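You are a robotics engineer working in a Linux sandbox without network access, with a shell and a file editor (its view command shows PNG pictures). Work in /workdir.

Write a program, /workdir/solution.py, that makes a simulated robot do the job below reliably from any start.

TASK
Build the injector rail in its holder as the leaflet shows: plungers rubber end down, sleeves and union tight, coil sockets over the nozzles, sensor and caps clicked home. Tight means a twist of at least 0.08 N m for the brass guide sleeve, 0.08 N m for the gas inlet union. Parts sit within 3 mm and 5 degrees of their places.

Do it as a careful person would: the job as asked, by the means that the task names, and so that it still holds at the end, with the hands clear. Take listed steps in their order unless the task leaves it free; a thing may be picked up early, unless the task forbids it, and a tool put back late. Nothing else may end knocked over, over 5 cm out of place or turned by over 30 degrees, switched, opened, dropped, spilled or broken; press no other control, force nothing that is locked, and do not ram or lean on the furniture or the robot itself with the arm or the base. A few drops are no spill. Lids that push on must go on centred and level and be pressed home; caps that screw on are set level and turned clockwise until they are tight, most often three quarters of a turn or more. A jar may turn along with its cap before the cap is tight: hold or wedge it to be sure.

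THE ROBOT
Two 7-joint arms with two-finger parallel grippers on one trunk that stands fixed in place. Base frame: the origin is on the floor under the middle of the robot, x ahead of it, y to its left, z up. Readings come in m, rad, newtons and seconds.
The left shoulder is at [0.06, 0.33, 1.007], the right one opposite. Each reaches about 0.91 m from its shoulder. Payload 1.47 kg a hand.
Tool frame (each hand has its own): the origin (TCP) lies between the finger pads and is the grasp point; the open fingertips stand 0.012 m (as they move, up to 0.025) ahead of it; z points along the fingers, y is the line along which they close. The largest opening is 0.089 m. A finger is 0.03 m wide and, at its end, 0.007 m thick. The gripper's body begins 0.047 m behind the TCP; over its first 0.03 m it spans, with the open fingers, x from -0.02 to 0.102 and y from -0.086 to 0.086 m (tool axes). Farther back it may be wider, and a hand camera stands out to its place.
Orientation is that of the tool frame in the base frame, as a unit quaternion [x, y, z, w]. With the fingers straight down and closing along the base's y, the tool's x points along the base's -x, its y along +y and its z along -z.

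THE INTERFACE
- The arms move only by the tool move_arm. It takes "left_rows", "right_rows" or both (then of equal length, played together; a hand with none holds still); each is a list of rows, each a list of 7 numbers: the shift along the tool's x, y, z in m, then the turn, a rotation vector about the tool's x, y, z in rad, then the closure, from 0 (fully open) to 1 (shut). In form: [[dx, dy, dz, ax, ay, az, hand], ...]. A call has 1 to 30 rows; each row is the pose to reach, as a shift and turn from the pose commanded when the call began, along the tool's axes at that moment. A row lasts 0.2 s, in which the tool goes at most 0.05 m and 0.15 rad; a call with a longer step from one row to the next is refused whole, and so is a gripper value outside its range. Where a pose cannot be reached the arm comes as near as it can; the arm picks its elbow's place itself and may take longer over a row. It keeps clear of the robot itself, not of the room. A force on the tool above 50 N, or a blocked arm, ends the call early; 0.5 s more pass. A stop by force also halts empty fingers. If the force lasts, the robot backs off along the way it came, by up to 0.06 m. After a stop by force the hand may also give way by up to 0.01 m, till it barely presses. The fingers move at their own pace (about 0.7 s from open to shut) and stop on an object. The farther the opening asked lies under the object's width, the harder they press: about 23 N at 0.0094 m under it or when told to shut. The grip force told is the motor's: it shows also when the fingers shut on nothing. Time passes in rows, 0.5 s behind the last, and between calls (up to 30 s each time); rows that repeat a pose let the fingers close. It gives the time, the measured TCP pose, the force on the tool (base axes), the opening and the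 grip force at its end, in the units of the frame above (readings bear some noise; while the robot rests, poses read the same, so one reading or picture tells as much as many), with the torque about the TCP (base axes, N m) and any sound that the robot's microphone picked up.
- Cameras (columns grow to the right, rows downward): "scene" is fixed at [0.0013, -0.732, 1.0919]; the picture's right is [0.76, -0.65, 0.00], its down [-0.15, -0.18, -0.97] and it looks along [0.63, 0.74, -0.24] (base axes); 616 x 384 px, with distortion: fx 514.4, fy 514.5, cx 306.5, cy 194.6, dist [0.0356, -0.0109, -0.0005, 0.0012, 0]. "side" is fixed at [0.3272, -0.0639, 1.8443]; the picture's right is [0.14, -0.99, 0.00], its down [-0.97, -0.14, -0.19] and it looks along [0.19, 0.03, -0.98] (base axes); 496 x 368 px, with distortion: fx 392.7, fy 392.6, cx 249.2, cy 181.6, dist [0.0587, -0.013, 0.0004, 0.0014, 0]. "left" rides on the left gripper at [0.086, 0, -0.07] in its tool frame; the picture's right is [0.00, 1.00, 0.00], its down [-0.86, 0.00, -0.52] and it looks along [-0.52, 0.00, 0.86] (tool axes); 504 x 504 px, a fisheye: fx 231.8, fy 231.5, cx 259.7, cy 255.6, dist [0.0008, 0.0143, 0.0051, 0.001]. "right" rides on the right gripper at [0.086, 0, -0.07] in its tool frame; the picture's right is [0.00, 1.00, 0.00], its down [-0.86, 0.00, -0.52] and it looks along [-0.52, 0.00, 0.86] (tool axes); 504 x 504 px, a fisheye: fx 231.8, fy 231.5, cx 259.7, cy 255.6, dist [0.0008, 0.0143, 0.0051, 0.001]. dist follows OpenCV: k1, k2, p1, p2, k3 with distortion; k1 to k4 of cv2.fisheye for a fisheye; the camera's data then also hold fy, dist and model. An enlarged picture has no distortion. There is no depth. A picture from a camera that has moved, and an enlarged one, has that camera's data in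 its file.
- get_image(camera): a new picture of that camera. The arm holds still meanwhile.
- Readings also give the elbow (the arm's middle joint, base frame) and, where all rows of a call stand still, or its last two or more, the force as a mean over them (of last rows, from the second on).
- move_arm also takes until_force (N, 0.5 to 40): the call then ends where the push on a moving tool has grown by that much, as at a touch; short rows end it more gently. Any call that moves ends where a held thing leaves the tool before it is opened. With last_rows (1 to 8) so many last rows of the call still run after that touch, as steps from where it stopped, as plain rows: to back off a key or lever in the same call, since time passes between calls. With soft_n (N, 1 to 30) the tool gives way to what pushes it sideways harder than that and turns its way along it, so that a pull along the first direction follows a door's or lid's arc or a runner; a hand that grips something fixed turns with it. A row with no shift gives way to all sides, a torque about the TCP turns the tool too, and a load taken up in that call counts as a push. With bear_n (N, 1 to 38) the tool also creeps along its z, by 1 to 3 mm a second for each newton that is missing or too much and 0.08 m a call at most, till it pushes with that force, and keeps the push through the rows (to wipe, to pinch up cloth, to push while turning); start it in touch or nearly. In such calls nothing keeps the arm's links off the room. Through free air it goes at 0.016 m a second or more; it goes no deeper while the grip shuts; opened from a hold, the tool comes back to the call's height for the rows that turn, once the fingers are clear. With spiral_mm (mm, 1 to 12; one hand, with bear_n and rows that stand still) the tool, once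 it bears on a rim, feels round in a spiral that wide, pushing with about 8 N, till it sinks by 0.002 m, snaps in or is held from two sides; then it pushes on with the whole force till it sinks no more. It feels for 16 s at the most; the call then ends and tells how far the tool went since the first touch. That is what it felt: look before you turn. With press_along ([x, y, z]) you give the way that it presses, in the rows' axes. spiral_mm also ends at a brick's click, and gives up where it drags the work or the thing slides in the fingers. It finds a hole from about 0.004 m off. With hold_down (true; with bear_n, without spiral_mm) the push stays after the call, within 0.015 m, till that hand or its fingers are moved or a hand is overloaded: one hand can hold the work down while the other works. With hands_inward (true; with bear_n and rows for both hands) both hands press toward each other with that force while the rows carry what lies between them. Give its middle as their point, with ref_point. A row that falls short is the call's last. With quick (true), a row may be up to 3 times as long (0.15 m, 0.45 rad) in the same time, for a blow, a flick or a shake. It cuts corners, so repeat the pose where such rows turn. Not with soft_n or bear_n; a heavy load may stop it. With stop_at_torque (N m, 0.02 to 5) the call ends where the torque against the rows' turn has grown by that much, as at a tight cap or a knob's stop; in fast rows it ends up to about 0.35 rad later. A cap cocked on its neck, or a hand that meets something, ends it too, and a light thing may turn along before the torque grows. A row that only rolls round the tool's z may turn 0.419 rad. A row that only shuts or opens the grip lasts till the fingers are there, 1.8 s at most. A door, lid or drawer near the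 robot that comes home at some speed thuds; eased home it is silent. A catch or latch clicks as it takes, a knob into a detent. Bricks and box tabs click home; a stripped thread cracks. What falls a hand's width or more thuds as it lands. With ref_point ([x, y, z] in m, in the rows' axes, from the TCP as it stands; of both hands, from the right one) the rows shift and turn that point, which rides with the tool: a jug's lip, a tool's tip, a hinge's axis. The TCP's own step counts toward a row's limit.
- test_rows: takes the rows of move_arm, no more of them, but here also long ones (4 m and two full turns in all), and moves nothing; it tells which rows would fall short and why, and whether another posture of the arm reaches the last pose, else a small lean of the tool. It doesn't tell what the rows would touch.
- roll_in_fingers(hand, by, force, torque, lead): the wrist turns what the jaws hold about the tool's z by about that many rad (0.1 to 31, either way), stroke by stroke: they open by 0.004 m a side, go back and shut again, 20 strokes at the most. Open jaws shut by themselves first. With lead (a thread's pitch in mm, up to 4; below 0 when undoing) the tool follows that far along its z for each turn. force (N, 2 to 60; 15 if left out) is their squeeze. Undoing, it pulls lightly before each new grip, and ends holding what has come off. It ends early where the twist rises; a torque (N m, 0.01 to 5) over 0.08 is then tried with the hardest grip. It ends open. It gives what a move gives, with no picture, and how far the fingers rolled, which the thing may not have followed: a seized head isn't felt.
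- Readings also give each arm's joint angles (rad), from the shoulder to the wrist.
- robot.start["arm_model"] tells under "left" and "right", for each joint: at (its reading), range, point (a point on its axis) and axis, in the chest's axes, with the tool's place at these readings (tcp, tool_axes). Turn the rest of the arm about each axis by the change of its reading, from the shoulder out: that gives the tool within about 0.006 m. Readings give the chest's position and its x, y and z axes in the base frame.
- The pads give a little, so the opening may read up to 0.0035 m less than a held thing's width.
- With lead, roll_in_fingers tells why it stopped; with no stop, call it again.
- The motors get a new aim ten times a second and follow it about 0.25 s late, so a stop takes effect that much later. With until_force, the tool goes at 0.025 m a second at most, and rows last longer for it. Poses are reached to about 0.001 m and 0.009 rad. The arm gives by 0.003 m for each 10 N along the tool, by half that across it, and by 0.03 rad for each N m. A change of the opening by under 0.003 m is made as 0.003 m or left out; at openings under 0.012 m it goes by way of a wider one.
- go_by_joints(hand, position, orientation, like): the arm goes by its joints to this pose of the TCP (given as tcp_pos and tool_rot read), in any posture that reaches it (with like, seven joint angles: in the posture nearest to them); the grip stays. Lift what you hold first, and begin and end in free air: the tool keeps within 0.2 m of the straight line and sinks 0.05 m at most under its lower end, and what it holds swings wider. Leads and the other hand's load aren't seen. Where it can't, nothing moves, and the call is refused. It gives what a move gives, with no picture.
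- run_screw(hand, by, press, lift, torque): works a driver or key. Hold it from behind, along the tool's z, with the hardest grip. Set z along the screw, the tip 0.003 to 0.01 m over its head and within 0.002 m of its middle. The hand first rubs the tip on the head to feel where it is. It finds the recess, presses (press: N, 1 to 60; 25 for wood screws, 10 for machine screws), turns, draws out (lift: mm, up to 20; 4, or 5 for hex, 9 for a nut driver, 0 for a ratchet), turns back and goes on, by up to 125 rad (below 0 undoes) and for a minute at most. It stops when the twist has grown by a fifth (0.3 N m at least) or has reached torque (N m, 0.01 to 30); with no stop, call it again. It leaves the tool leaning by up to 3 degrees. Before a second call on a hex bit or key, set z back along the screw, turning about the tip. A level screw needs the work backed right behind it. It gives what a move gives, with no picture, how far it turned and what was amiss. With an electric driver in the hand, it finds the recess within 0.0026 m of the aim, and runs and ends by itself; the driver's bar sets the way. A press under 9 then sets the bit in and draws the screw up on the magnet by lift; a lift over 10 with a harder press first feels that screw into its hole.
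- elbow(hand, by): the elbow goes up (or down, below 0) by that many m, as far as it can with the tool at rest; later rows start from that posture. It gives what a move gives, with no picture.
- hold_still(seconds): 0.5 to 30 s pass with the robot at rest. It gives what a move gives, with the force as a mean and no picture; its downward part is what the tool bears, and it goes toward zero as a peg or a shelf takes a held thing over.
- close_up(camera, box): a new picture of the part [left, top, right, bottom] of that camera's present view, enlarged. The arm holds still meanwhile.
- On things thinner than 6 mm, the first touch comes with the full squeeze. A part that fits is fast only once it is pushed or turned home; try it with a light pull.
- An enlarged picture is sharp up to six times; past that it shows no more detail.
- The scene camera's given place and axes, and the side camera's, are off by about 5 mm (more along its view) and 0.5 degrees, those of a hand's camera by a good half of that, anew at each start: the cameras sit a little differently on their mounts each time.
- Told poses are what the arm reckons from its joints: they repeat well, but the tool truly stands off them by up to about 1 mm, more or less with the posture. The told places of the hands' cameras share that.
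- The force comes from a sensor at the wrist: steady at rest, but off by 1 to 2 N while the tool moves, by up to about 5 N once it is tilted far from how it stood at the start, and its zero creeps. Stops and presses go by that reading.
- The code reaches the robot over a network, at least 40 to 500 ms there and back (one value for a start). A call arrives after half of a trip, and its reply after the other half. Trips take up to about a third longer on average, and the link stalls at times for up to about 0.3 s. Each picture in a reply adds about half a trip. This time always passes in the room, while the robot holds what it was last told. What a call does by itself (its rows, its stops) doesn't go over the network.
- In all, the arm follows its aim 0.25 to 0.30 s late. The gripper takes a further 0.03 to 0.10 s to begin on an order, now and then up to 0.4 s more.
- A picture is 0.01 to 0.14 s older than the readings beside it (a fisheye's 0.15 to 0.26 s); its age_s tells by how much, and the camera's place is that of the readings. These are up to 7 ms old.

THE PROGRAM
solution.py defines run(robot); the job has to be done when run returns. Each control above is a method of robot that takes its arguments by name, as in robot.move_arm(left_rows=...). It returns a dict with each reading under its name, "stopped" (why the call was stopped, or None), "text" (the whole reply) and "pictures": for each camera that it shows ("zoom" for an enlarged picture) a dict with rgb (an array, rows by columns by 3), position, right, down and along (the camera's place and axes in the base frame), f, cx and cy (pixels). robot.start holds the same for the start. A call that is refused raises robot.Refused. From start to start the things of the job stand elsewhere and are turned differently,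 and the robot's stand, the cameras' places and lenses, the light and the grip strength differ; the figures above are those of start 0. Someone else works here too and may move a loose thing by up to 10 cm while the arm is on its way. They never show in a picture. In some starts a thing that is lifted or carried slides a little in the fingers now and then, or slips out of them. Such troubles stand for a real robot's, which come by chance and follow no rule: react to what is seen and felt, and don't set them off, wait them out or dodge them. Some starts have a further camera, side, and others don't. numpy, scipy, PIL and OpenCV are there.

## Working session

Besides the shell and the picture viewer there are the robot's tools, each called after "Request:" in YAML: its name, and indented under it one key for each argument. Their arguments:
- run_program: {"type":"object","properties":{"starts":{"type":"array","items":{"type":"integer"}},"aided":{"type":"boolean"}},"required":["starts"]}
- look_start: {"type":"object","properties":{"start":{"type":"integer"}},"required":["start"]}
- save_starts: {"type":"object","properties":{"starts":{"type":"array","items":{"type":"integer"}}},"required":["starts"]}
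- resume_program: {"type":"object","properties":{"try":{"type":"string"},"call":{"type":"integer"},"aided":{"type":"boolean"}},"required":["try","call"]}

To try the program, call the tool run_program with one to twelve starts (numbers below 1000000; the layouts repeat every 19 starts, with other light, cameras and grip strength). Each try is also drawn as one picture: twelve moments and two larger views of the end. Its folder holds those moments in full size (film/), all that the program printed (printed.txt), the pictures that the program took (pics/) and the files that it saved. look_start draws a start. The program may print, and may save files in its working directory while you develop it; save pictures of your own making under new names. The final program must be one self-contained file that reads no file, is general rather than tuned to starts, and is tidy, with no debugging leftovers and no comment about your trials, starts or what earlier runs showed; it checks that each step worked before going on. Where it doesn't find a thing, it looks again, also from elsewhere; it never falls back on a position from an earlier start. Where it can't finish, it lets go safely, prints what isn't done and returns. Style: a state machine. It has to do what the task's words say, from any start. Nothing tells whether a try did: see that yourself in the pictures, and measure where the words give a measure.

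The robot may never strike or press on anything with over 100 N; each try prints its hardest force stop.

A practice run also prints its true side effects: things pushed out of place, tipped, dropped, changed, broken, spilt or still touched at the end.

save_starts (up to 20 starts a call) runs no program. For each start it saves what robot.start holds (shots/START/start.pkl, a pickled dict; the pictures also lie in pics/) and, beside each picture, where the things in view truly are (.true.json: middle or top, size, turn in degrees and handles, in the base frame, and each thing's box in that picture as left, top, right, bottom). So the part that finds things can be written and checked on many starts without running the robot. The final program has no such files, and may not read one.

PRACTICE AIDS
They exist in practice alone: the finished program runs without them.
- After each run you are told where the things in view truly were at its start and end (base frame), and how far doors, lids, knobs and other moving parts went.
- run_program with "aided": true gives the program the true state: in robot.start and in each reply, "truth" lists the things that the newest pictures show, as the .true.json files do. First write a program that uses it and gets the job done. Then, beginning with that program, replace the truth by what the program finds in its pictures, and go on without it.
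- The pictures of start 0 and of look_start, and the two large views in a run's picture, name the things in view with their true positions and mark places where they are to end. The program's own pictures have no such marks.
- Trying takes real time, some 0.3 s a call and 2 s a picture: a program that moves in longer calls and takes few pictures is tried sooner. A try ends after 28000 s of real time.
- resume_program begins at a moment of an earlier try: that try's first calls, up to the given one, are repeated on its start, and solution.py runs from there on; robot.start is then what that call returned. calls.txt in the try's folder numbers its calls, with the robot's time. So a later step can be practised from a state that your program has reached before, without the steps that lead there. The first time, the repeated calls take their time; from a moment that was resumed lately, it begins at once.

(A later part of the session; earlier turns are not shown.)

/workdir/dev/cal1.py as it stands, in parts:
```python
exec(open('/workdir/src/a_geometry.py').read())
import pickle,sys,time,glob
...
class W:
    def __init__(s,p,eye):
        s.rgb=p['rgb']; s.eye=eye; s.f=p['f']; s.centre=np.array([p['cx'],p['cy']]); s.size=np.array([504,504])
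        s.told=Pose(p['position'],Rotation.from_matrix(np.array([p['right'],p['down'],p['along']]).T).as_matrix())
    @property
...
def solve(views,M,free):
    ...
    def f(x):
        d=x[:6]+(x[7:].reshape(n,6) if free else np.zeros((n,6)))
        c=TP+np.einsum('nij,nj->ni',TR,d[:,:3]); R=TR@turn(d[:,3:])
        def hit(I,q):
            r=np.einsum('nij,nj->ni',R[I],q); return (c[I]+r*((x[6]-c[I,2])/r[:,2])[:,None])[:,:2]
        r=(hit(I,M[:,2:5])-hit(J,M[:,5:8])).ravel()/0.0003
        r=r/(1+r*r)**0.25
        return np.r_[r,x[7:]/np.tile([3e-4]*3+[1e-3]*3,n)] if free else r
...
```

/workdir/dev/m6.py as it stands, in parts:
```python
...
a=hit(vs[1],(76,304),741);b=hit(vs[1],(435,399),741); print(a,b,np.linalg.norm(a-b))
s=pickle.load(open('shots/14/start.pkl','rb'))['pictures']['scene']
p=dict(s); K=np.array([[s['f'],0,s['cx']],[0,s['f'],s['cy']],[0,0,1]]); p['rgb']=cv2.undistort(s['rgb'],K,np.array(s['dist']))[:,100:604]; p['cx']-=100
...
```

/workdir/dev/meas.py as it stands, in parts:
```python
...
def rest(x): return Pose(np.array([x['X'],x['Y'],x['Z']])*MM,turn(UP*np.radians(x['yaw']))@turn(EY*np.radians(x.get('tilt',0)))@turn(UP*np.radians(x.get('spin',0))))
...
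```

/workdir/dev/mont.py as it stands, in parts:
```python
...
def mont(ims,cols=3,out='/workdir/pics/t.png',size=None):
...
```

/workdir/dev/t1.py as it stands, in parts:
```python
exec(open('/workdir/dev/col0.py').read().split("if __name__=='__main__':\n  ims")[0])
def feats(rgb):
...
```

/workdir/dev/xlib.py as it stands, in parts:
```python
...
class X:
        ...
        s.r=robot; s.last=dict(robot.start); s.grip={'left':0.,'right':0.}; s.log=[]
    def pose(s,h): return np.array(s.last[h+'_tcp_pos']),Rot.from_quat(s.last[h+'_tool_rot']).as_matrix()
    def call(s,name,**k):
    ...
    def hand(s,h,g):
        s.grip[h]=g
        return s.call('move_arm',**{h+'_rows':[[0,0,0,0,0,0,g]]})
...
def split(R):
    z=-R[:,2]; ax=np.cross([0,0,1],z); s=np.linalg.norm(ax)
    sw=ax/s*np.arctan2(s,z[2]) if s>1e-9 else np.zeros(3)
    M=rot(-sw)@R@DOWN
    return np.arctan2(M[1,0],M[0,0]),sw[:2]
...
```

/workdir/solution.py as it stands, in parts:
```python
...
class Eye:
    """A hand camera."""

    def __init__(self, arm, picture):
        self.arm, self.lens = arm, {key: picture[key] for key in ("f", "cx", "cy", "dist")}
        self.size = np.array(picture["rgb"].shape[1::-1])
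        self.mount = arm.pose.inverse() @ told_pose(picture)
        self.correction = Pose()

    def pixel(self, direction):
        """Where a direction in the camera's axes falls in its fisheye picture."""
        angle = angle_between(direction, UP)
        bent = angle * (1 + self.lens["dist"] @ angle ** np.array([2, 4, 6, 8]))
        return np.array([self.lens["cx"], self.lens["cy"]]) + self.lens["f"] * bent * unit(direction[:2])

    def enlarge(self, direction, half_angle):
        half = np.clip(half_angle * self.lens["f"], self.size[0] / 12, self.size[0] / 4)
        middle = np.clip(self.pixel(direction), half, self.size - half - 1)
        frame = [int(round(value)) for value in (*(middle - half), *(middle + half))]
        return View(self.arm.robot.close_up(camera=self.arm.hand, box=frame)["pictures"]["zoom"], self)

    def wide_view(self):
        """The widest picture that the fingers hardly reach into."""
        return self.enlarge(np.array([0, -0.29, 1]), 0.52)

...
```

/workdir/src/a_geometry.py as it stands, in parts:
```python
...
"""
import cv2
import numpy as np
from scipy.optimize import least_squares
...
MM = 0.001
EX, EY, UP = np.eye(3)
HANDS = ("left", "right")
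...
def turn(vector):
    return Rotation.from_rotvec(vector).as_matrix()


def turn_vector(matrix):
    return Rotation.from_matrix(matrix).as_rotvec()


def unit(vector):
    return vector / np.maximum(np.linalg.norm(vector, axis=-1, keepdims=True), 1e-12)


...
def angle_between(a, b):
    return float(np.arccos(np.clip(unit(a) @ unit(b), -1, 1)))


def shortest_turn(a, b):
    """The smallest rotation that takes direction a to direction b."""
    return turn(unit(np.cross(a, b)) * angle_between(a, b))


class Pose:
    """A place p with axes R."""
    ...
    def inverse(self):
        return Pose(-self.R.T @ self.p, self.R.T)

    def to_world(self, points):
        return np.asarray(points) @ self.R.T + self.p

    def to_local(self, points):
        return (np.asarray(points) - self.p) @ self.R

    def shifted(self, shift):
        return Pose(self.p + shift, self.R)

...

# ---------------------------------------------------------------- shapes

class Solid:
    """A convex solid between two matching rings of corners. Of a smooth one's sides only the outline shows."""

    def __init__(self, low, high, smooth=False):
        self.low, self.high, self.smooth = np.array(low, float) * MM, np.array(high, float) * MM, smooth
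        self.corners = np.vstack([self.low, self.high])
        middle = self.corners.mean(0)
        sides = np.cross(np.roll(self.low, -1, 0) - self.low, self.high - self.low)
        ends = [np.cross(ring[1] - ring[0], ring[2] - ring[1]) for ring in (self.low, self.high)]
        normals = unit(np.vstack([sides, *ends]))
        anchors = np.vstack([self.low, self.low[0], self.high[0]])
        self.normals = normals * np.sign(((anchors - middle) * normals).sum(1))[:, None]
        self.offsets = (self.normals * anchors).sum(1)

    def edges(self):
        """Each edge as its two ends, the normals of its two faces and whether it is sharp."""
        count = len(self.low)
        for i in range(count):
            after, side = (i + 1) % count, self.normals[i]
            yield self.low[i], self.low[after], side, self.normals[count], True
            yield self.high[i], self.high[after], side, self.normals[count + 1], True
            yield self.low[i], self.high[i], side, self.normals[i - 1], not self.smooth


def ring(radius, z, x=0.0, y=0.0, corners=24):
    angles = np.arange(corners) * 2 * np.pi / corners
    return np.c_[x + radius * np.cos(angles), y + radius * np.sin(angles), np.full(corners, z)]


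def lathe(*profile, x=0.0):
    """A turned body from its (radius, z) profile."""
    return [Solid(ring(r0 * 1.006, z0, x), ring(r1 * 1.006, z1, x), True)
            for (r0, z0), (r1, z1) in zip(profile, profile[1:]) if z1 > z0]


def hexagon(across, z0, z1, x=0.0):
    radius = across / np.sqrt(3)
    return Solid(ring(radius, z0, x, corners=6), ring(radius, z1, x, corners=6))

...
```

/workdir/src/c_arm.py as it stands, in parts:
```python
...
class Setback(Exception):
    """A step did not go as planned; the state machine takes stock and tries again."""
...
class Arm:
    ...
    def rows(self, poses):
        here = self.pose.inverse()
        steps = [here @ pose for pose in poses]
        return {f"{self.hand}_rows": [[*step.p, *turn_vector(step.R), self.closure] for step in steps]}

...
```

```bash
cd /workdir && python3 - <<'EOF'
s=open('src/a_geometry.py').read()
head=s.split('# ---------------------------------------------------------------- shapes')[0]
head=head.replace('import cv2\n','from functools import cached_property, lru_cache\n\nimport cv2\n')
head=head.replace('''def shortest_turn(a, b):''','''def grid(*axes):
    """Every combination of the given values, one to a row."""
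    return np.stack(np.meshgrid(*axes, indexing="ij"), -1).reshape(-1, len(axes))


def shortest_turn(a, b):''')
open('src/a_geometry.py','w').write(head+'''# ---------------------------------------------------------------- shapes

class Solid:
    """A convex solid between two matching rings of corners. Of a smooth one's sides only the outline shows."""

    def __init__(self, low, high, smooth=False):
        self.low, self.high, self.smooth = np.array(low, float) * MM, np.array(high, float) * MM, smooth
        self.corners = np.vstack([self.low, self.high])
        middle = self.corners.mean(0)
        sides = np.cross(np.roll(self.low, -1, 0) - self.low, self.high - self.low)
        ends = [np.cross(ring[1] - ring[0], ring[2] - ring[1]) for ring in (self.low, self.high)]
        normals = unit(np.vstack([sides, *ends]))
        anchors = np.vstack([self.low, self.low[0], self.high[0]])
        self.normals = normals * np.sign(((anchors - middle) * normals).sum(1))[:, None]
        self.offsets = (self.normals * anchors).sum(1)

    def moved(self, shift, swing=(0, 0, 0)):
        place = Pose(shift, turn(swing))
        return Solid(place.to_world(self.low / MM), place.to_world(self.high / MM), self.smooth)

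    def edges(self):
        """Each edge as its two ends, the normals of its two faces and whether it is sharp."""
        count = len(self.low)
        for i in range(count):
            after, side = (i + 1) % count, self.normals[i]
            yield self.low[i], self.low[after], side, self.normals[count], True
            yield self.high[i], self.high[after], side, self.normals[count + 1], True
            yield self.low[i], self.high[i], side, self.normals[i - 1], not self.smooth

    def triangles(self):
        """Its faces as triangles, each with its normal as a fourth row."""
        count = len(self.low)
        for i in range(count):
            after = (i + 1) % count
            yield self.low[i], self.low[after], self.high[i], self.normals[i]
            yield self.low[after], self.high[after], self.high[i], self.normals[i]
            yield self.low[i], self.low[after], self.low.mean(0), self.normals[count]
            yield self.high[i], self.high[after], self.high.mean(0), self.normals[count + 1]


def ring(radius, z, x=0.0, corners=24):
    angles = np.arange(corners) * 2 * np.pi / corners
    return np.c_[x + radius * np.cos(angles), radius * np.sin(angles), np.full(corners, z)]


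def lathe(*profile, x=0.0, corners=24):
    """A turned body from its (radius, z) profile."""
    swell = 1 + (np.pi / corners) ** 2 / 3
    return [Solid(ring(r0 * swell, z0, x, corners), ring(r1 * swell, z1, x, corners), True)
            for (r0, z0), (r1, z1) in zip(profile, profile[1:]) if z1 > z0]


def hexagon(across, z0, z1):
    radius = across / np.sqrt(3)
    return Solid(ring(radius, z0, corners=6), ring(radius, z1, corners=6))


def prism(x0, x1, outline):
    """A bar along x with this (y, z) outline."""
    return Solid([(x0, *corner) for corner in outline], [(x1, *corner) for corner in outline])


def box(x0, x1, y0, y1, z0, z1):
    return prism(x0, x1, [(y0, z0), (y1, z0), (y1, z1), (y0, z1)])


class Shape:
    """Convex solids listed by their colour, and the rims (radius, x, z, which way they face) of holes along z."""

    def __init__(self, rims=(), spacing=1.5, **paints):
        self.rims, self.spacing = rims, spacing * MM
        self.solids = [solid for solids in paints.values() for solid in solids]
        self.colours = [colour for colour, solids in paints.items() for _ in solids]
        self.normals = np.vstack([solid.normals for solid in self.solids]).astype(np.float32)
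        self.offsets = np.concatenate([solid.offsets for solid in self.solids]).astype(np.float32)
        self.firsts = np.cumsum([0] + [len(solid.offsets) for solid in self.solids[:-1]])
        self.corners = np.vstack([solid.corners for solid in self.solids])
        self.middle = (self.corners.min(0) + self.corners.max(0)) / 2
        self.radius = np.linalg.norm(self.corners - self.middle, axis=1).max()

    @cached_property
    def edges(self):
        """Points along all edges, with their tangents, their two faces' normals, their sharpness and their length."""
        edges = [edge for solid in self.solids for edge in solid.edges()]
        for radius, x, z, facing in self.rims:
            rim = ring(radius * 1.006, z, x) * MM
            edges += [(a, b, facing * UP, facing * UP, True) for a, b in zip(rim, np.roll(rim, -1, 0))]
        starts, ends, first, second, sharp = (np.array(column) for column in zip(*edges))
        lengths = np.linalg.norm(ends - starts, axis=1)
        counts = np.maximum(1, np.round(lengths / self.spacing)).astype(int)
        edge = np.repeat(np.arange(len(counts)), counts)
        part = np.concatenate([(np.arange(count) + 0.5) / count for count in counts])
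        return (starts[edge] + (ends - starts)[edge] * part[:, None], unit(ends - starts)[edge],
                first[edge], second[edge], sharp[edge], (lengths / counts)[edge])

    @cached_property
    def skin(self):
        """Points spread evenly over the outside, with their normals and colours."""
        faces = [(face, colour) for solid, colour in zip(self.solids, self.colours) for face in solid.triangles()]
        a, b, c, normals = np.array([face for face, _ in faces]).transpose(1, 0, 2)
        areas = np.cumsum(np.linalg.norm(np.cross(b - a, c - a), axis=1)) / 2
        steps = np.arange(int(areas[-1] / (1.5 * self.spacing) ** 2)) + 0.5
        face = np.searchsorted(areas, steps / len(steps) * areas[-1])
        u, v = np.sqrt(steps * 0.7549 % 1)[:, None], (steps * 0.5698 % 1)[:, None]
        points = a[face] + u * (b - a)[face] + u * v * (c - b)[face]
        outside = self.distance(points + 0.2 * MM * normals[face]) > 0
        for radius, x, z, _ in self.rims:
            outside &= np.linalg.norm(points / MM - (x, 0, z), axis=1) > radius
        return points[outside], normals[face][outside], np.array([colour for _, colour in faces])[face][outside]

    @cached_property
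    def cloud(self):
        """Points on its faces and sharp edges, to check clearances with."""
        return np.vstack([self.skin[0], self.edges[0][self.edges[4]]])

    def hides(self, points, eye, grow=-0.12 * MM):
        """Which of these points the shape covers, seen from the eye (all in its own frame)."""
        near = points.astype(np.float32) @ self.normals.T - self.offsets - np.float32(grow)
        far = eye.astype(np.float32) @ self.normals.T - self.offsets - np.float32(grow)
        with np.errstate(divide="ignore", invalid="ignore"):
            crossing = near / (near - far)
        enter = np.where(near > 0, np.where(far > 0, 2, crossing), 0)
        leave = np.where((near <= 0) & (far > 0), crossing, 1)
        return (np.maximum.reduceat(enter, self.firsts, 1) < np.minimum.reduceat(leave, self.firsts, 1)).any(1)

    def edges_seen(self, eye):
        """The points, tangents and lengths of the edges that show from the eye."""
        points, tangents, first, second, sharp, lengths = self.edges
        first, second = (((eye - points) * normals).sum(1) > 0 for normals in (first, second))
        index = np.flatnonzero((first != second) | (first & sharp))
        index = index[~self.hides(points[index], eye)]
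        return points[index], tangents[index], lengths[index]

    def distance(self, points):
        """How far points of its own frame are from the shape, at least; below zero inside."""
        beyond = points.astype(np.float32) @ self.normals.T - self.offsets
        return np.maximum.reduceat(beyond, self.firsts, 1).min(1)
''')
EOF
cat > src/b_things.py <<'EOF'


# ---------------------------------------------------------------- the things of the job

class Kind:
    """A sort of thing: its shape, the colour to find it by and the (tilt, spin) in degrees in which it can rest."""

    def __init__(self, name, count, shape, mark, rests=(), turned=False):
        self.name, self.count, self.shape, self.mark, self.turned = name, count, shape, mark, turned
        self.rests = []
        for tilt, spin in ((0, 0), *rests):
            axes = turn(EY * np.radians(tilt)) @ turn(UP * np.radians(spin))
            self.rests.append(Pose(-axes @ shape.middle * (1, 1, 0) - UP * (shape.corners @ axes[2]).min(), axes))


class Thing:
    """One thing, where it was last seen."""

    def __init__(self, kind, pose):
        self.kind, self.shape, self.pose = kind, kind.shape, pose

    @property
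    def middle(self):
        return self.pose.to_world(self.shape.middle)


def wall(x0, x1, inner, outer):
    """A wall of the holder, chamfered on its inner side."""
    return prism(x0, x1, [(inner, 8), (outer, 8), (outer, 22), (inner + 2 * np.sign(inner), 22), (inner, 20)])


STATIONS = (-63, -21, 21, 63)
SENSOR_PORT, UNION_PORT = -104.5, 104.5
RAIL_HEIGHT, HOLDER_FLOOR, BLOCK_HEIGHT, BLOCK_HOLE_FLOOR = 30, 8, 22, 10
BLOCK_HOLES = (-72, -36, 0, 36, 72)

LEAFLET = Kind("leaflet", 1, Shape(
    spacing=8, paper=[prism(-212, 212, [(0, 0), (190, 0), (147, 265)])]), "paper")
HOLDER = Kind("holder", 1, Shape(
    spacing=2.5,
    iron=[box(-150, 150, -31.2, 31.2, 0, HOLDER_FLOOR), wall(-121, 121, 17.4, 25),
          wall(-121, -90.7, -17.4, -25), wall(90.7, 121, -17.4, -25),
          *(wall(-25, 25, 120.7, 129.6).moved((0, 0, 0), UP * side * np.pi / 2) for side in (-1, 1))],
    steel=[*lathe((7.8, 8), (7.8, 9.5), x=-140.6), *lathe((7.8, 8), (7.8, 9.5), x=140.6)]), "iron")
BLOCK = Kind("block", 1, Shape(
    [(7, x, BLOCK_HEIGHT, 1) for x in BLOCK_HOLES], 2.5, wood=[box(-90, 90, -26, 26, 0, BLOCK_HEIGHT)]), "wood")
RAIL = Kind("rail", 1, Shape(
    [(6.4, SENSOR_PORT, RAIL_HEIGHT, 1), (8.2, UNION_PORT, RAIL_HEIGHT, 1),
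     *((9.6, x, RAIL_HEIGHT, 1) for x in STATIONS)], 2,
    steel=[box(-120, 120, -17, 17, 0, RAIL_HEIGHT)],
    brass=[solid.moved((x, -17, 10.5), EX * np.pi / 2) for x in STATIONS
           for solid in lathe((5, 0), (5, 4), (3, 4), (3, 19), corners=12)]), "steel")
PLUNGER = Kind("plunger", 4, Shape(
    spacing=1.2, black=lathe((5, 0), (5, 1.5)), steel=lathe((6, 1.5), (6, 35), (5.1, 36))), "steel", [(90, 0)], True)
SLEEVE = Kind("sleeve", 4, Shape(
    [(6.6, 0, 0, -1)],
    brass=[*lathe((8.2, 0), (9, 0.8), (9, 6)), hexagon(22, 6, 14),
           *lathe((8, 14), (8, 44), (7, 45), (5, 45), (5, 51), (4, 52))]), "brass", [(95.6, 30)], True)
SENSOR = Kind("sensor", 1, Shape(
    brass=lathe((5.2, 0), (6, 0.8), (6, 10)),
    blue=lathe((10, 10), (10, 22.7), (8.7, 24), (7, 24), (7, 34.5))), "blue", [(90, 0)], True)
UNION = Kind("union", 1, Shape(
    steel=[*lathe((7.2, 0), (8, 0.8), (8, 6)), hexagon(21, 6, 16),
           *lathe((6, 16), (6, 22.5), (7, 22.5), (5.8, 29), (7, 29), (5.8, 35.5), (7, 35.5), (5.8, 42))]),
    "steel", [(97, 30)], True)
COIL = Kind("coil", 4, Shape(
    [(8.2, 0, 30.5, 1), (8.2, 0, 0, -1)],
    brass=[box(-12, 12, -13, 15.5, 0, 1.5), box(-12, 12, -13, 15.5, 29, 30.5), box(-12, 12, 13.5, 15.5, 1.5, 29)],
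    red=[box(-14, 14, -15, 13.5, 1.5, 29)], black=[box(-8, 8, -27, -15, 17, 26.4)]),
    "red", [(90, 0), (90, 180), (90, -90), (180, 0)])
CAP = Kind("cap", 4, Shape(spacing=1.2, black=lathe((9.9, 0), (9.9, 10.5), (8.4, 12))), "black", [(90, 0)], True)
KINDS = (LEAFLET, HOLDER, BLOCK, RAIL, COIL, SENSOR, SLEEVE, UNION, CAP, PLUNGER)


def finger_tip(opening):
    """How far ahead of the TCP the fingertips stand."""
    return np.sqrt(0.055 ** 2 - (opening / 2 - 0.009) ** 2) - 0.0297


@lru_cache(maxsize=None)
def _hand_shape(opening):
    half, tip = opening / 2, finger_tip(opening * MM) / MM
    outline = [(-16, tip - 40), (16, tip - 40), (16, tip - 3), (13, tip), (-13, tip), (-16, tip - 3)]
    finger = [Solid(*([(x, y, z) for x, z in outline] for y in (half, half + 6.5))),
              box(-8, 8, half + 6.5, half + 13, tip - 40, tip - 14),
              prism(-17, 17, [(half + 3, tip - 40), (half + 17, tip - 36), (half + 42, tip - 64), (45, -98), (10, -80)])]
    body = [Solid(*([(x * a, y * b, z) for a, b in ((1, 1), (1, -1), (-1, -1), (-1, 1))]
                    for x, y, z in ((20, 45, -47), (38, 55, -115)))),
            *lathe((48, -300), (48, -115), corners=8), box(62, 103, -25, 25, -100, -47), box(20, 70, -15, 15, -140, -75)]
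    return Shape(black=finger + [solid.moved((0, 0, 0), UP * np.pi) for solid in finger], paper=body)


def hand_shape(opening):
    """The gripper with its camera, in the tool frame."""
    return _hand_shape(round(opening / MM * 2) / 2)
EOF
cat > src/d_camera.py <<'EOF'


# ---------------------------------------------------------------- pictures

# Each colour as its log red/green, log blue/green and log green beside the bench's, and how far these spread.
COLOURS = {
    "bench": ((0, 0, -0.05), (0.05, 0.04, 0.25)),
    "steel": ((0.22, 0.16, 0.45), (0.06, 0.07, 0.35)),
    "paper": ((0.23, 0.18, 0.6), (0.06, 0.07, 0.25)),
    "black": ((0.25, 0.19, -0.55), (0.06, 0.06, 0.25)),
    "iron": ((0.33, 0.2, -0.55), (0.1, 0.07, 0.25)),
    "wood": ((0.62, -0.08, -0.05), (0.1, 0.08, 0.3)),
    "brass": ((0.42, -0.4, 0.3), (0.09, 0.13, 0.4)),
    "red": ((1.15, -0.15, -0.7), (0.22, 0.15, 0.4)),
    "blue": ((-0.35, 0.8, -0.1), (0.25, 0.22, 0.45)),
}
COLOUR_INDEX = {colour: index for index, colour in enumerate(COLOURS)}
SHINY = ("steel", "brass")


def told_pose(picture):
    axes = np.array([picture["right"], picture["down"], picture["along"]]).T
    return Pose(picture["position"], Rotation.from_matrix(axes).as_matrix())


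class View:
    """An enlarged picture from a hand camera."""

    def __init__(self, picture, eye):
        self.rgb, self.eye, self.told = picture["rgb"], eye, told_pose(picture)
        self.f, self.centre = picture["f"], np.array([picture["cx"], picture["cy"]])
        self.size = np.array(self.rgb.shape[1::-1])
        self.hand = hand_shape(eye.arm.width)

    @property
    def pose(self):
        return (self.told @ self.eye.correction).shifted(-UP * self.eye.arm.bench)

    @property
    def tool(self):
        return (self.told @ self.eye.mount.inverse()).shifted(-UP * self.eye.arm.bench)

    def project(self, points):
        local = self.pose.to_local(points)
        return local[..., :2] / np.maximum(local[..., 2:], 1e-4) * self.f + self.centre

    def holds(self, pixels, margin=0):
        return ((pixels >= margin) & (pixels <= self.size - 1 - margin)).all(-1)

    def rays(self, pixels):
        return np.concatenate([(pixels - self.centre) / self.f, np.ones_like(pixels[..., :1])], -1)

    def on_bench(self, pixels):
        """Where the rays through these pixels meet the bench."""
        pose = self.pose
        rays = self.rays(pixels) @ pose.R.T
        return pose.p - rays * pose.p[2] / np.minimum(rays[..., 2:], -1e-3)

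    def from_above(self, image, corner, pitch, size):
        """A level rectangle of an image of this view, with x along the columns and y along the rows."""
        pose = self.pose
        lens = np.array([[self.f, 0, self.centre[0]], [0, self.f, self.centre[1]], [0, 0, 1]])
        warp = lens @ pose.R.T @ np.array([EX * pitch, EY * pitch, corner - pose.p]).T
        return cv2.warpPerspective(image, warp, size, flags=cv2.WARP_INVERSE_MAP | cv2.INTER_LINEAR)

    def mask(self, solids, pose, grow=0):
        """The pixels that these solids cover."""
        mask = np.zeros(self.rgb.shape[:2], np.uint8)
        for solid in solids:
            corners = pose.to_world(solid.corners)
            ahead = self.pose.to_local(corners)[:, 2] > 0.01
            if ahead.sum() > 2:
                hull = cv2.convexHull(np.round(self.project(corners[ahead])).astype(np.int32))
                cv2.fillConvexPoly(mask, hull, 1)
        return cv2.dilate(mask, np.ones((2 * grow + 1,) * 2, np.uint8)) > 0

    def tints(self):
        tones = np.log(cv2.GaussianBlur(self.rgb.astype(np.float32), (0, 0), 0.9) + 6)
        return np.dstack([tones[..., 0] - tones[..., 1], tones[..., 2] - tones[..., 1], tones[..., 1]])

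    @cached_property
    def likeness(self):
        """For each colour, how much each pixel speaks for it (100) or against it (-100); 0 on the hand."""
        tints = self.tints()
        coarse = np.ascontiguousarray(tints[::4, ::4])
        bench = (np.abs(coarse[..., :2] - self.eye.bench_tint) < 0.09).all(2)
        usual = np.median(coarse[bench], 0) if bench.sum() > 50 else np.r_[self.eye.bench_tint, 4.6]
        weight = (np.abs(coarse - usual) < (0.1, 0.1, 0.6)).all(2).astype(np.float32)
        local = ((cv2.GaussianBlur(coarse * weight[..., None], (0, 0), 7) + 1e-3 * usual)
                 / (cv2.GaussianBlur(weight, (0, 0), 7)[..., None] + 1e-3))
        tints -= cv2.resize(local.astype(np.float32), tuple(self.size))
        gaps = np.array([np.sqrt(np.square(tints - np.float32(centre)) @ np.float32(spread) ** -2)
                         for centre, spread in COLOURS.values()])
        rival = np.minimum(gaps[0], 3.5)
        likeness = np.clip((rival - gaps) / 1.5, -1, 1)
        likeness[0] = np.clip((3 - gaps[0]) / 1.5, -1, 1)
        likeness[:, self.mask(self.hand.solids, self.tool, 3)] = 0
        return (likeness * 100).astype(np.int8)

    def explain(self, thing):
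        """Pixels that a known thing accounts for say nothing about other things."""
        for colour in set(thing.shape.colours):
            solids = [solid for solid, own in zip(thing.shape.solids, thing.shape.colours) if own == colour]
            covered = self.mask(solids, thing.pose, 2 + int(self.f / 200))
            if thing.kind in (HOLDER, BLOCK) and colour != "steel":
                covered &= self.likeness[[COLOUR_INDEX[own] for own in (colour, "bench")]].max(0) > -50
            self.likeness[:, covered] = 0


class Eye:
    """A hand camera."""

    def __init__(self, arm, picture):
        self.arm, self.lens = arm, {key: picture[key] for key in ("f", "cx", "cy", "dist")}
        self.size = np.array(picture["rgb"].shape[1::-1])
        self.mount = arm.told_pose().inverse() @ told_pose(picture)
        self.correction = Pose()
        self.bench_tint = None

    def pixel(self, direction):
        """Where a direction in the camera's axes falls in its fisheye picture."""
        angle = angle_between(direction, UP)
        bent = angle * (1 + self.lens["dist"] @ angle ** np.array([2, 4, 6, 8]))
        return np.array([self.lens["cx"], self.lens["cy"]]) + self.lens["f"] * bent * unit(direction[:2])

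    def enlarge(self, direction, half_angle):
        half = np.clip(half_angle * self.lens["f"], self.size[0] / 12, self.size[0] / 4)
        middle = np.clip(self.pixel(direction), half, self.size - half - 1)
        frame = [int(round(value)) for value in (*(middle - half), *(middle + half))]
        return View(self.arm.robot.close_up(camera=self.arm.hand, box=frame)["pictures"]["zoom"], self)

    def wide_view(self):
        """The widest picture that the fingers hardly reach into."""
        return self.enlarge(np.array([0, -0.29, 1]), 0.52)

    def close_view(self, point, radius):
        """A picture of what lies within this radius of a point."""
        direction = (self.arm.pose @ self.mount @ self.correction).to_local(point)
        return self.enlarge(direction, radius / np.linalg.norm(direction))

    def calibrate(self, views):
        """Finds the bench's tint and height and the camera's true seat, from the marks on the bench."""
        tints = np.vstack([view.tints()[::6, ::6, :2].reshape(-1, 2) for view in views])
        self.bench_tint = np.median(tints[tints[:, 0] < np.percentile(tints[:, 0], 60)], 0)
        for search, wobble in ((20, False), (5, True)):
            matches = match_marks(views, search)
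            if len(matches) < 60:
                raise Setback(f"the {self.arm.hand} camera finds too few marks on the bench")
            self._adjust(views, matches, wobble)

    def _adjust(self, views, matches, wobble):
        """Makes matched rays meet on the bench; with wobble each view may be off a little by itself."""
        places, axes = np.array([view.told.p for view in views]), np.array([view.told.R for view in views])

        def misses(values):
            errors = values[:6] + (values[7:].reshape(-1, 6) if wobble else np.zeros((len(views), 6)))
            eyes, turned = places + np.einsum("nij,nj->ni", axes, errors[:, :3]), axes @ turn(errors[:, 3:])
            spots = []
            for columns in (matches[:, :4], matches[:, 4:]):
                view = columns[:, 0].astype(int)
                rays = np.einsum("nij,nj->ni", turned[view], columns[:, 1:])
                spots.append(eyes[view, :2] + rays[:, :2] * (values[6] - eyes[view, 2:]) / rays[:, 2:])
            miss = (spots[0] - spots[1]).ravel() / (0.3 * MM)
            return np.r_[miss / (1 + miss ** 2) ** 0.25, (values[7:].reshape(-1, 2, 3) / [[3e-4], [1e-3]]).ravel()]

        guess = np.r_[self.correction.p, turn_vector(self.correction.R), self.arm.bench, [0] * 6 * len(views) * wobble]
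        best = least_squares(misses, guess, x_scale=1e-3, ftol=1e-4).x
        self.correction, self.arm.bench = Pose(best[:3], turn(best[3:6])), best[6]


def match_marks(views, search, half=16, pitch=0.7 * MM, reach=0.48):
    """Pairs of (view, ray) that point at the same scratch on the bench."""
    grains, masks, matches = [], [], []
    for view in views:
        bench = cv2.morphologyEx((view.likeness[0] > 0).astype(np.uint8), cv2.MORPH_CLOSE, np.ones((5, 5)))
        masks.append(cv2.erode(bench, np.ones((31, 31)), borderValue=0))
        red = np.log(view.rgb[..., 0].astype(np.float32) + 3)
        grains.append(cv2.GaussianBlur(red, (0, 0), 0.8) - cv2.GaussianBlur(red, (0, 0), 4))

    def patch(index, spot, width):
        return views[index].from_above(grains[index], spot - width * pitch * (EX + EY), pitch, (2 * width + 1,) * 2)

    for first, view in enumerate(views):
        marks = cv2.goodFeaturesToTrack(grains[first], 45, 0.02, 22, mask=masks[first], blockSize=11)
        for spot in [] if marks is None else view.on_bench(marks[:, 0].astype(float)):
            for second, other in enumerate(views):
                pixel = other.project(spot)
                if (second == first or max(np.linalg.norm(spot - each.pose.p) for each in (view, other)) > reach
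                        or not other.holds(pixel) or not masks[second][int(pixel[1]), int(pixel[0])]):
                    continue
                peak = sharp_peak(cv2.matchTemplate(patch(second, spot, half + search), patch(first, spot, half),
                                                    cv2.TM_CCOEFF_NORMED))
                if peak is not None:
                    twin = spot + np.r_[peak - search, 0] * pitch
                    matches.append([first, *view.rays(view.project(spot)), second, *other.rays(other.project(twin))])
    return np.array(matches)


def sharp_peak(scores):
    """The column and row of the highest score, to a fraction, if it is high and falls off to all sides."""
    _, best, _, (column, row) = cv2.minMaxLoc(scores)
    if best < 0.72 or not (0 < column < len(scores) - 1 and 0 < row < len(scores) - 1):
        return None
    near = scores[row - 1:row + 2, column - 1:column + 2]
    slope = np.array([near[1, 2] - near[1, 0], near[2, 1] - near[0, 1]]) / 2
    twist = (near[2, 2] + near[0, 0] - near[0, 2] - near[2, 0]) / 4
    bend = np.array([[near[1, 2] + near[1, 0] - 2 * best, twist], [twist, near[2, 1] + near[0, 1] - 2 * best]])
    return (column, row) - np.linalg.solve(bend, slope) if np.linalg.eigvalsh(bend)[1] < -0.008 else None
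EOF
cat > dev/lib.py <<'EOF'
import sys,os,glob,pickle,time,json
os.environ['OMP_NUM_THREADS']='1'; os.environ['OPENBLAS_NUM_THREADS']='1'
for f in sorted(glob.glob('/workdir/src/[a-y]_*.py')): exec(compile(open(f).read(),f,'exec'))
sys.path.insert(0,'/workdir/dev'); from mont import mont
np.set_printoptions(precision=2,suppress=True,linewidth=170)
class FakeArm:
    def __init__(s,st,h): s.hand=h; s.bench=0.74; s.width=0.0888; s.st=st
    def told_pose(s): return Pose(s.st[s.hand+'_tcp_pos'],Rotation.from_quat(s.st[s.hand+'_tool_rot']).as_matrix())
def load(n,recal=False):
    st=pickle.load(open(f'/workdir/shots/{n}/start.pkl','rb')); L=pickle.load(open(f'/workdir/data/s{n}/log.pkl','rb'))
    es={h:Eye(FakeArm(st,h),st['pictures'][h]) for h in HANDS}; V=[View(p,es[p['hand']]) for p in L]
    fn=f'/workdir/data/s{n}/cal2.pkl'
    if recal or not os.path.exists(fn):
        for h in HANDS: es[h].calibrate([v for v in V if v.eye is es[h]])
        pickle.dump({h:(e.correction.p,e.correction.R,e.arm.bench,e.bench_tint) for h,e in es.items()},open(fn,'wb'))
    for h,(p,R,b,t) in pickle.load(open(fn,'rb')).items(): es[h].correction=Pose(p,R); es[h].arm.bench=b; es[h].bench_tint=t
    return V
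def truth(n):
    T={}
    for f in glob.glob(f'/workdir/shots/{n}/pics/*.true.json'):
        for t in json.load(open(f))['things']: T[(t['name'],*t['centre'])]=t
    return list(T.values())
def bright(rgb): return (255*(rgb/255.)**0.7).astype(np.uint8)
def draw(v,things,scale=1,crop=None):
    im=cv2.resize(bright(v.rgb),None,fx=scale,fy=scale,interpolation=cv2.INTER_CUBIC)
    for t in things:
        P=t.pose.to_world(t.shape.edges_seen(t.pose.to_local(v.pose.p))[0])
        for u in (v.project(P)+0.5)*scale-0.5:
            if np.abs(u).max()<5000: cv2.circle(im,tuple(np.round(u*4).astype(int)),3,(255,0,255),-1,cv2.LINE_AA,2)
    return im
EOF
cat > dev/t2.py <<'EOF'
exec(open('/workdir/dev/lib.py').read())
pal=np.array([(0,110,0),(200,200,255),(255,255,255),(0,0,0),(90,60,120),(150,80,20),(255,220,0),(255,0,0),(0,80,255)],np.uint8)
ims=[]
for n,i in((4,2),(16,3),(11,15),(5,4)):
    V=load(n); v=V[i]; print(v.eye.bench_tint,v.eye.arm.bench)
    lk=v.likeness; o=pal[lk.argmax(0)]; o[lk.max(0)<=0]=(255,0,255); ims+=[bright(v.rgb),o]
mont(ims,4,size=480)
EOF
python3 dev/t2.py
```

```text
Traceback (most recent call last):
  File "/workdir/dev/t2.py", line 5, in <module>
    V=load(n); v=V[i]; print(v.eye.bench_tint,v.eye.arm.bench)
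  File "<string>", line 14, in load
  File "/workdir/src/d_camera.py", line 148, in calibrate
    raise Setback(f"the {self.arm.hand} camera finds too few marks on the bench")
Setback: the left camera finds too few marks on the bench
```

View /workdir/pics/t.png

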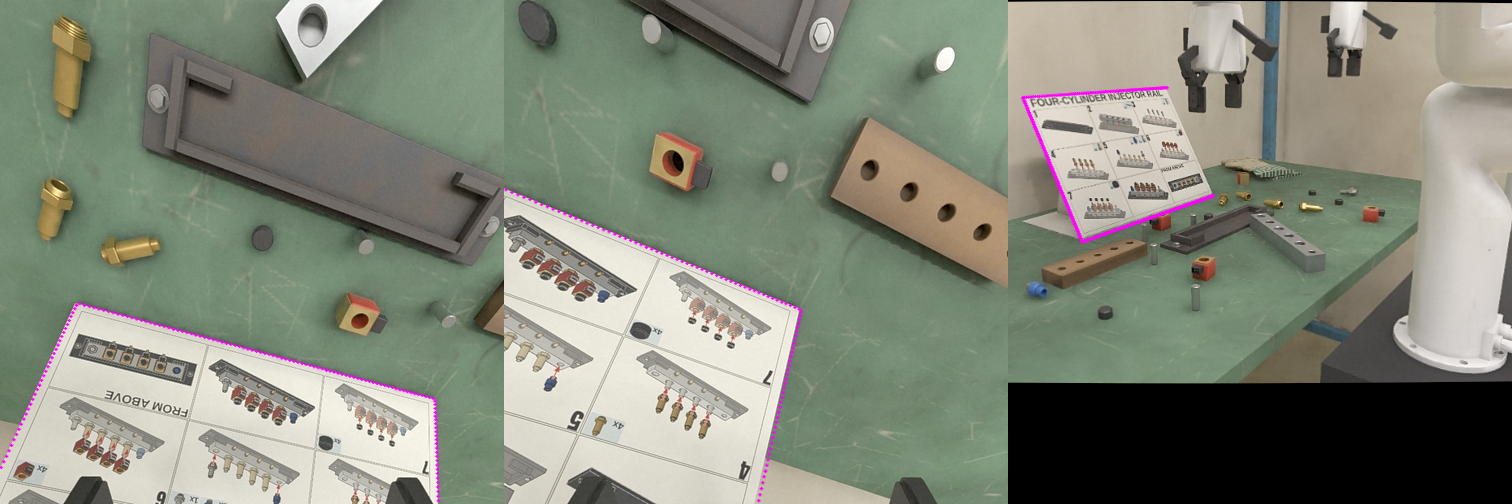

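```bash
cd /workdir && cat > dev/t2.py <<'EOF'
exec(open('/workdir/dev/lib.py').read())
if len(sys.argv)<2:
    def match_marks(v,s): return [0]*100
    Eye._adjust=lambda *a:None
pal=np.array([(0,110,0),(200,200,255),(255,255,255),(0,0,0),(90,60,120),(150,80,20),(255,220,0),(255,0,0),(0,80,255)],np.uint8)
ims=[]
for n,i in((4,2),(16,3),(11,15),(5,4)):
    V=load(n,True); v=V[i]; print(v.eye.bench_tint,v.eye.arm.bench)
    lk=v.likeness; o=pal[lk.argmax(0)]; o[lk.max(0)<=0]=(255,0,255); ims+=[bright(v.rgb),o]
mont(ims,4,size=480)
EOF
python3 dev/t2.py; rm data/s*/cal2.pkl
```

```text
[-0.09 -0.35] 0.74
[-0.21 -0.26] 0.74
[-0.19 -0.31] 0.74
[-0.2 -0.3] 0.74
```

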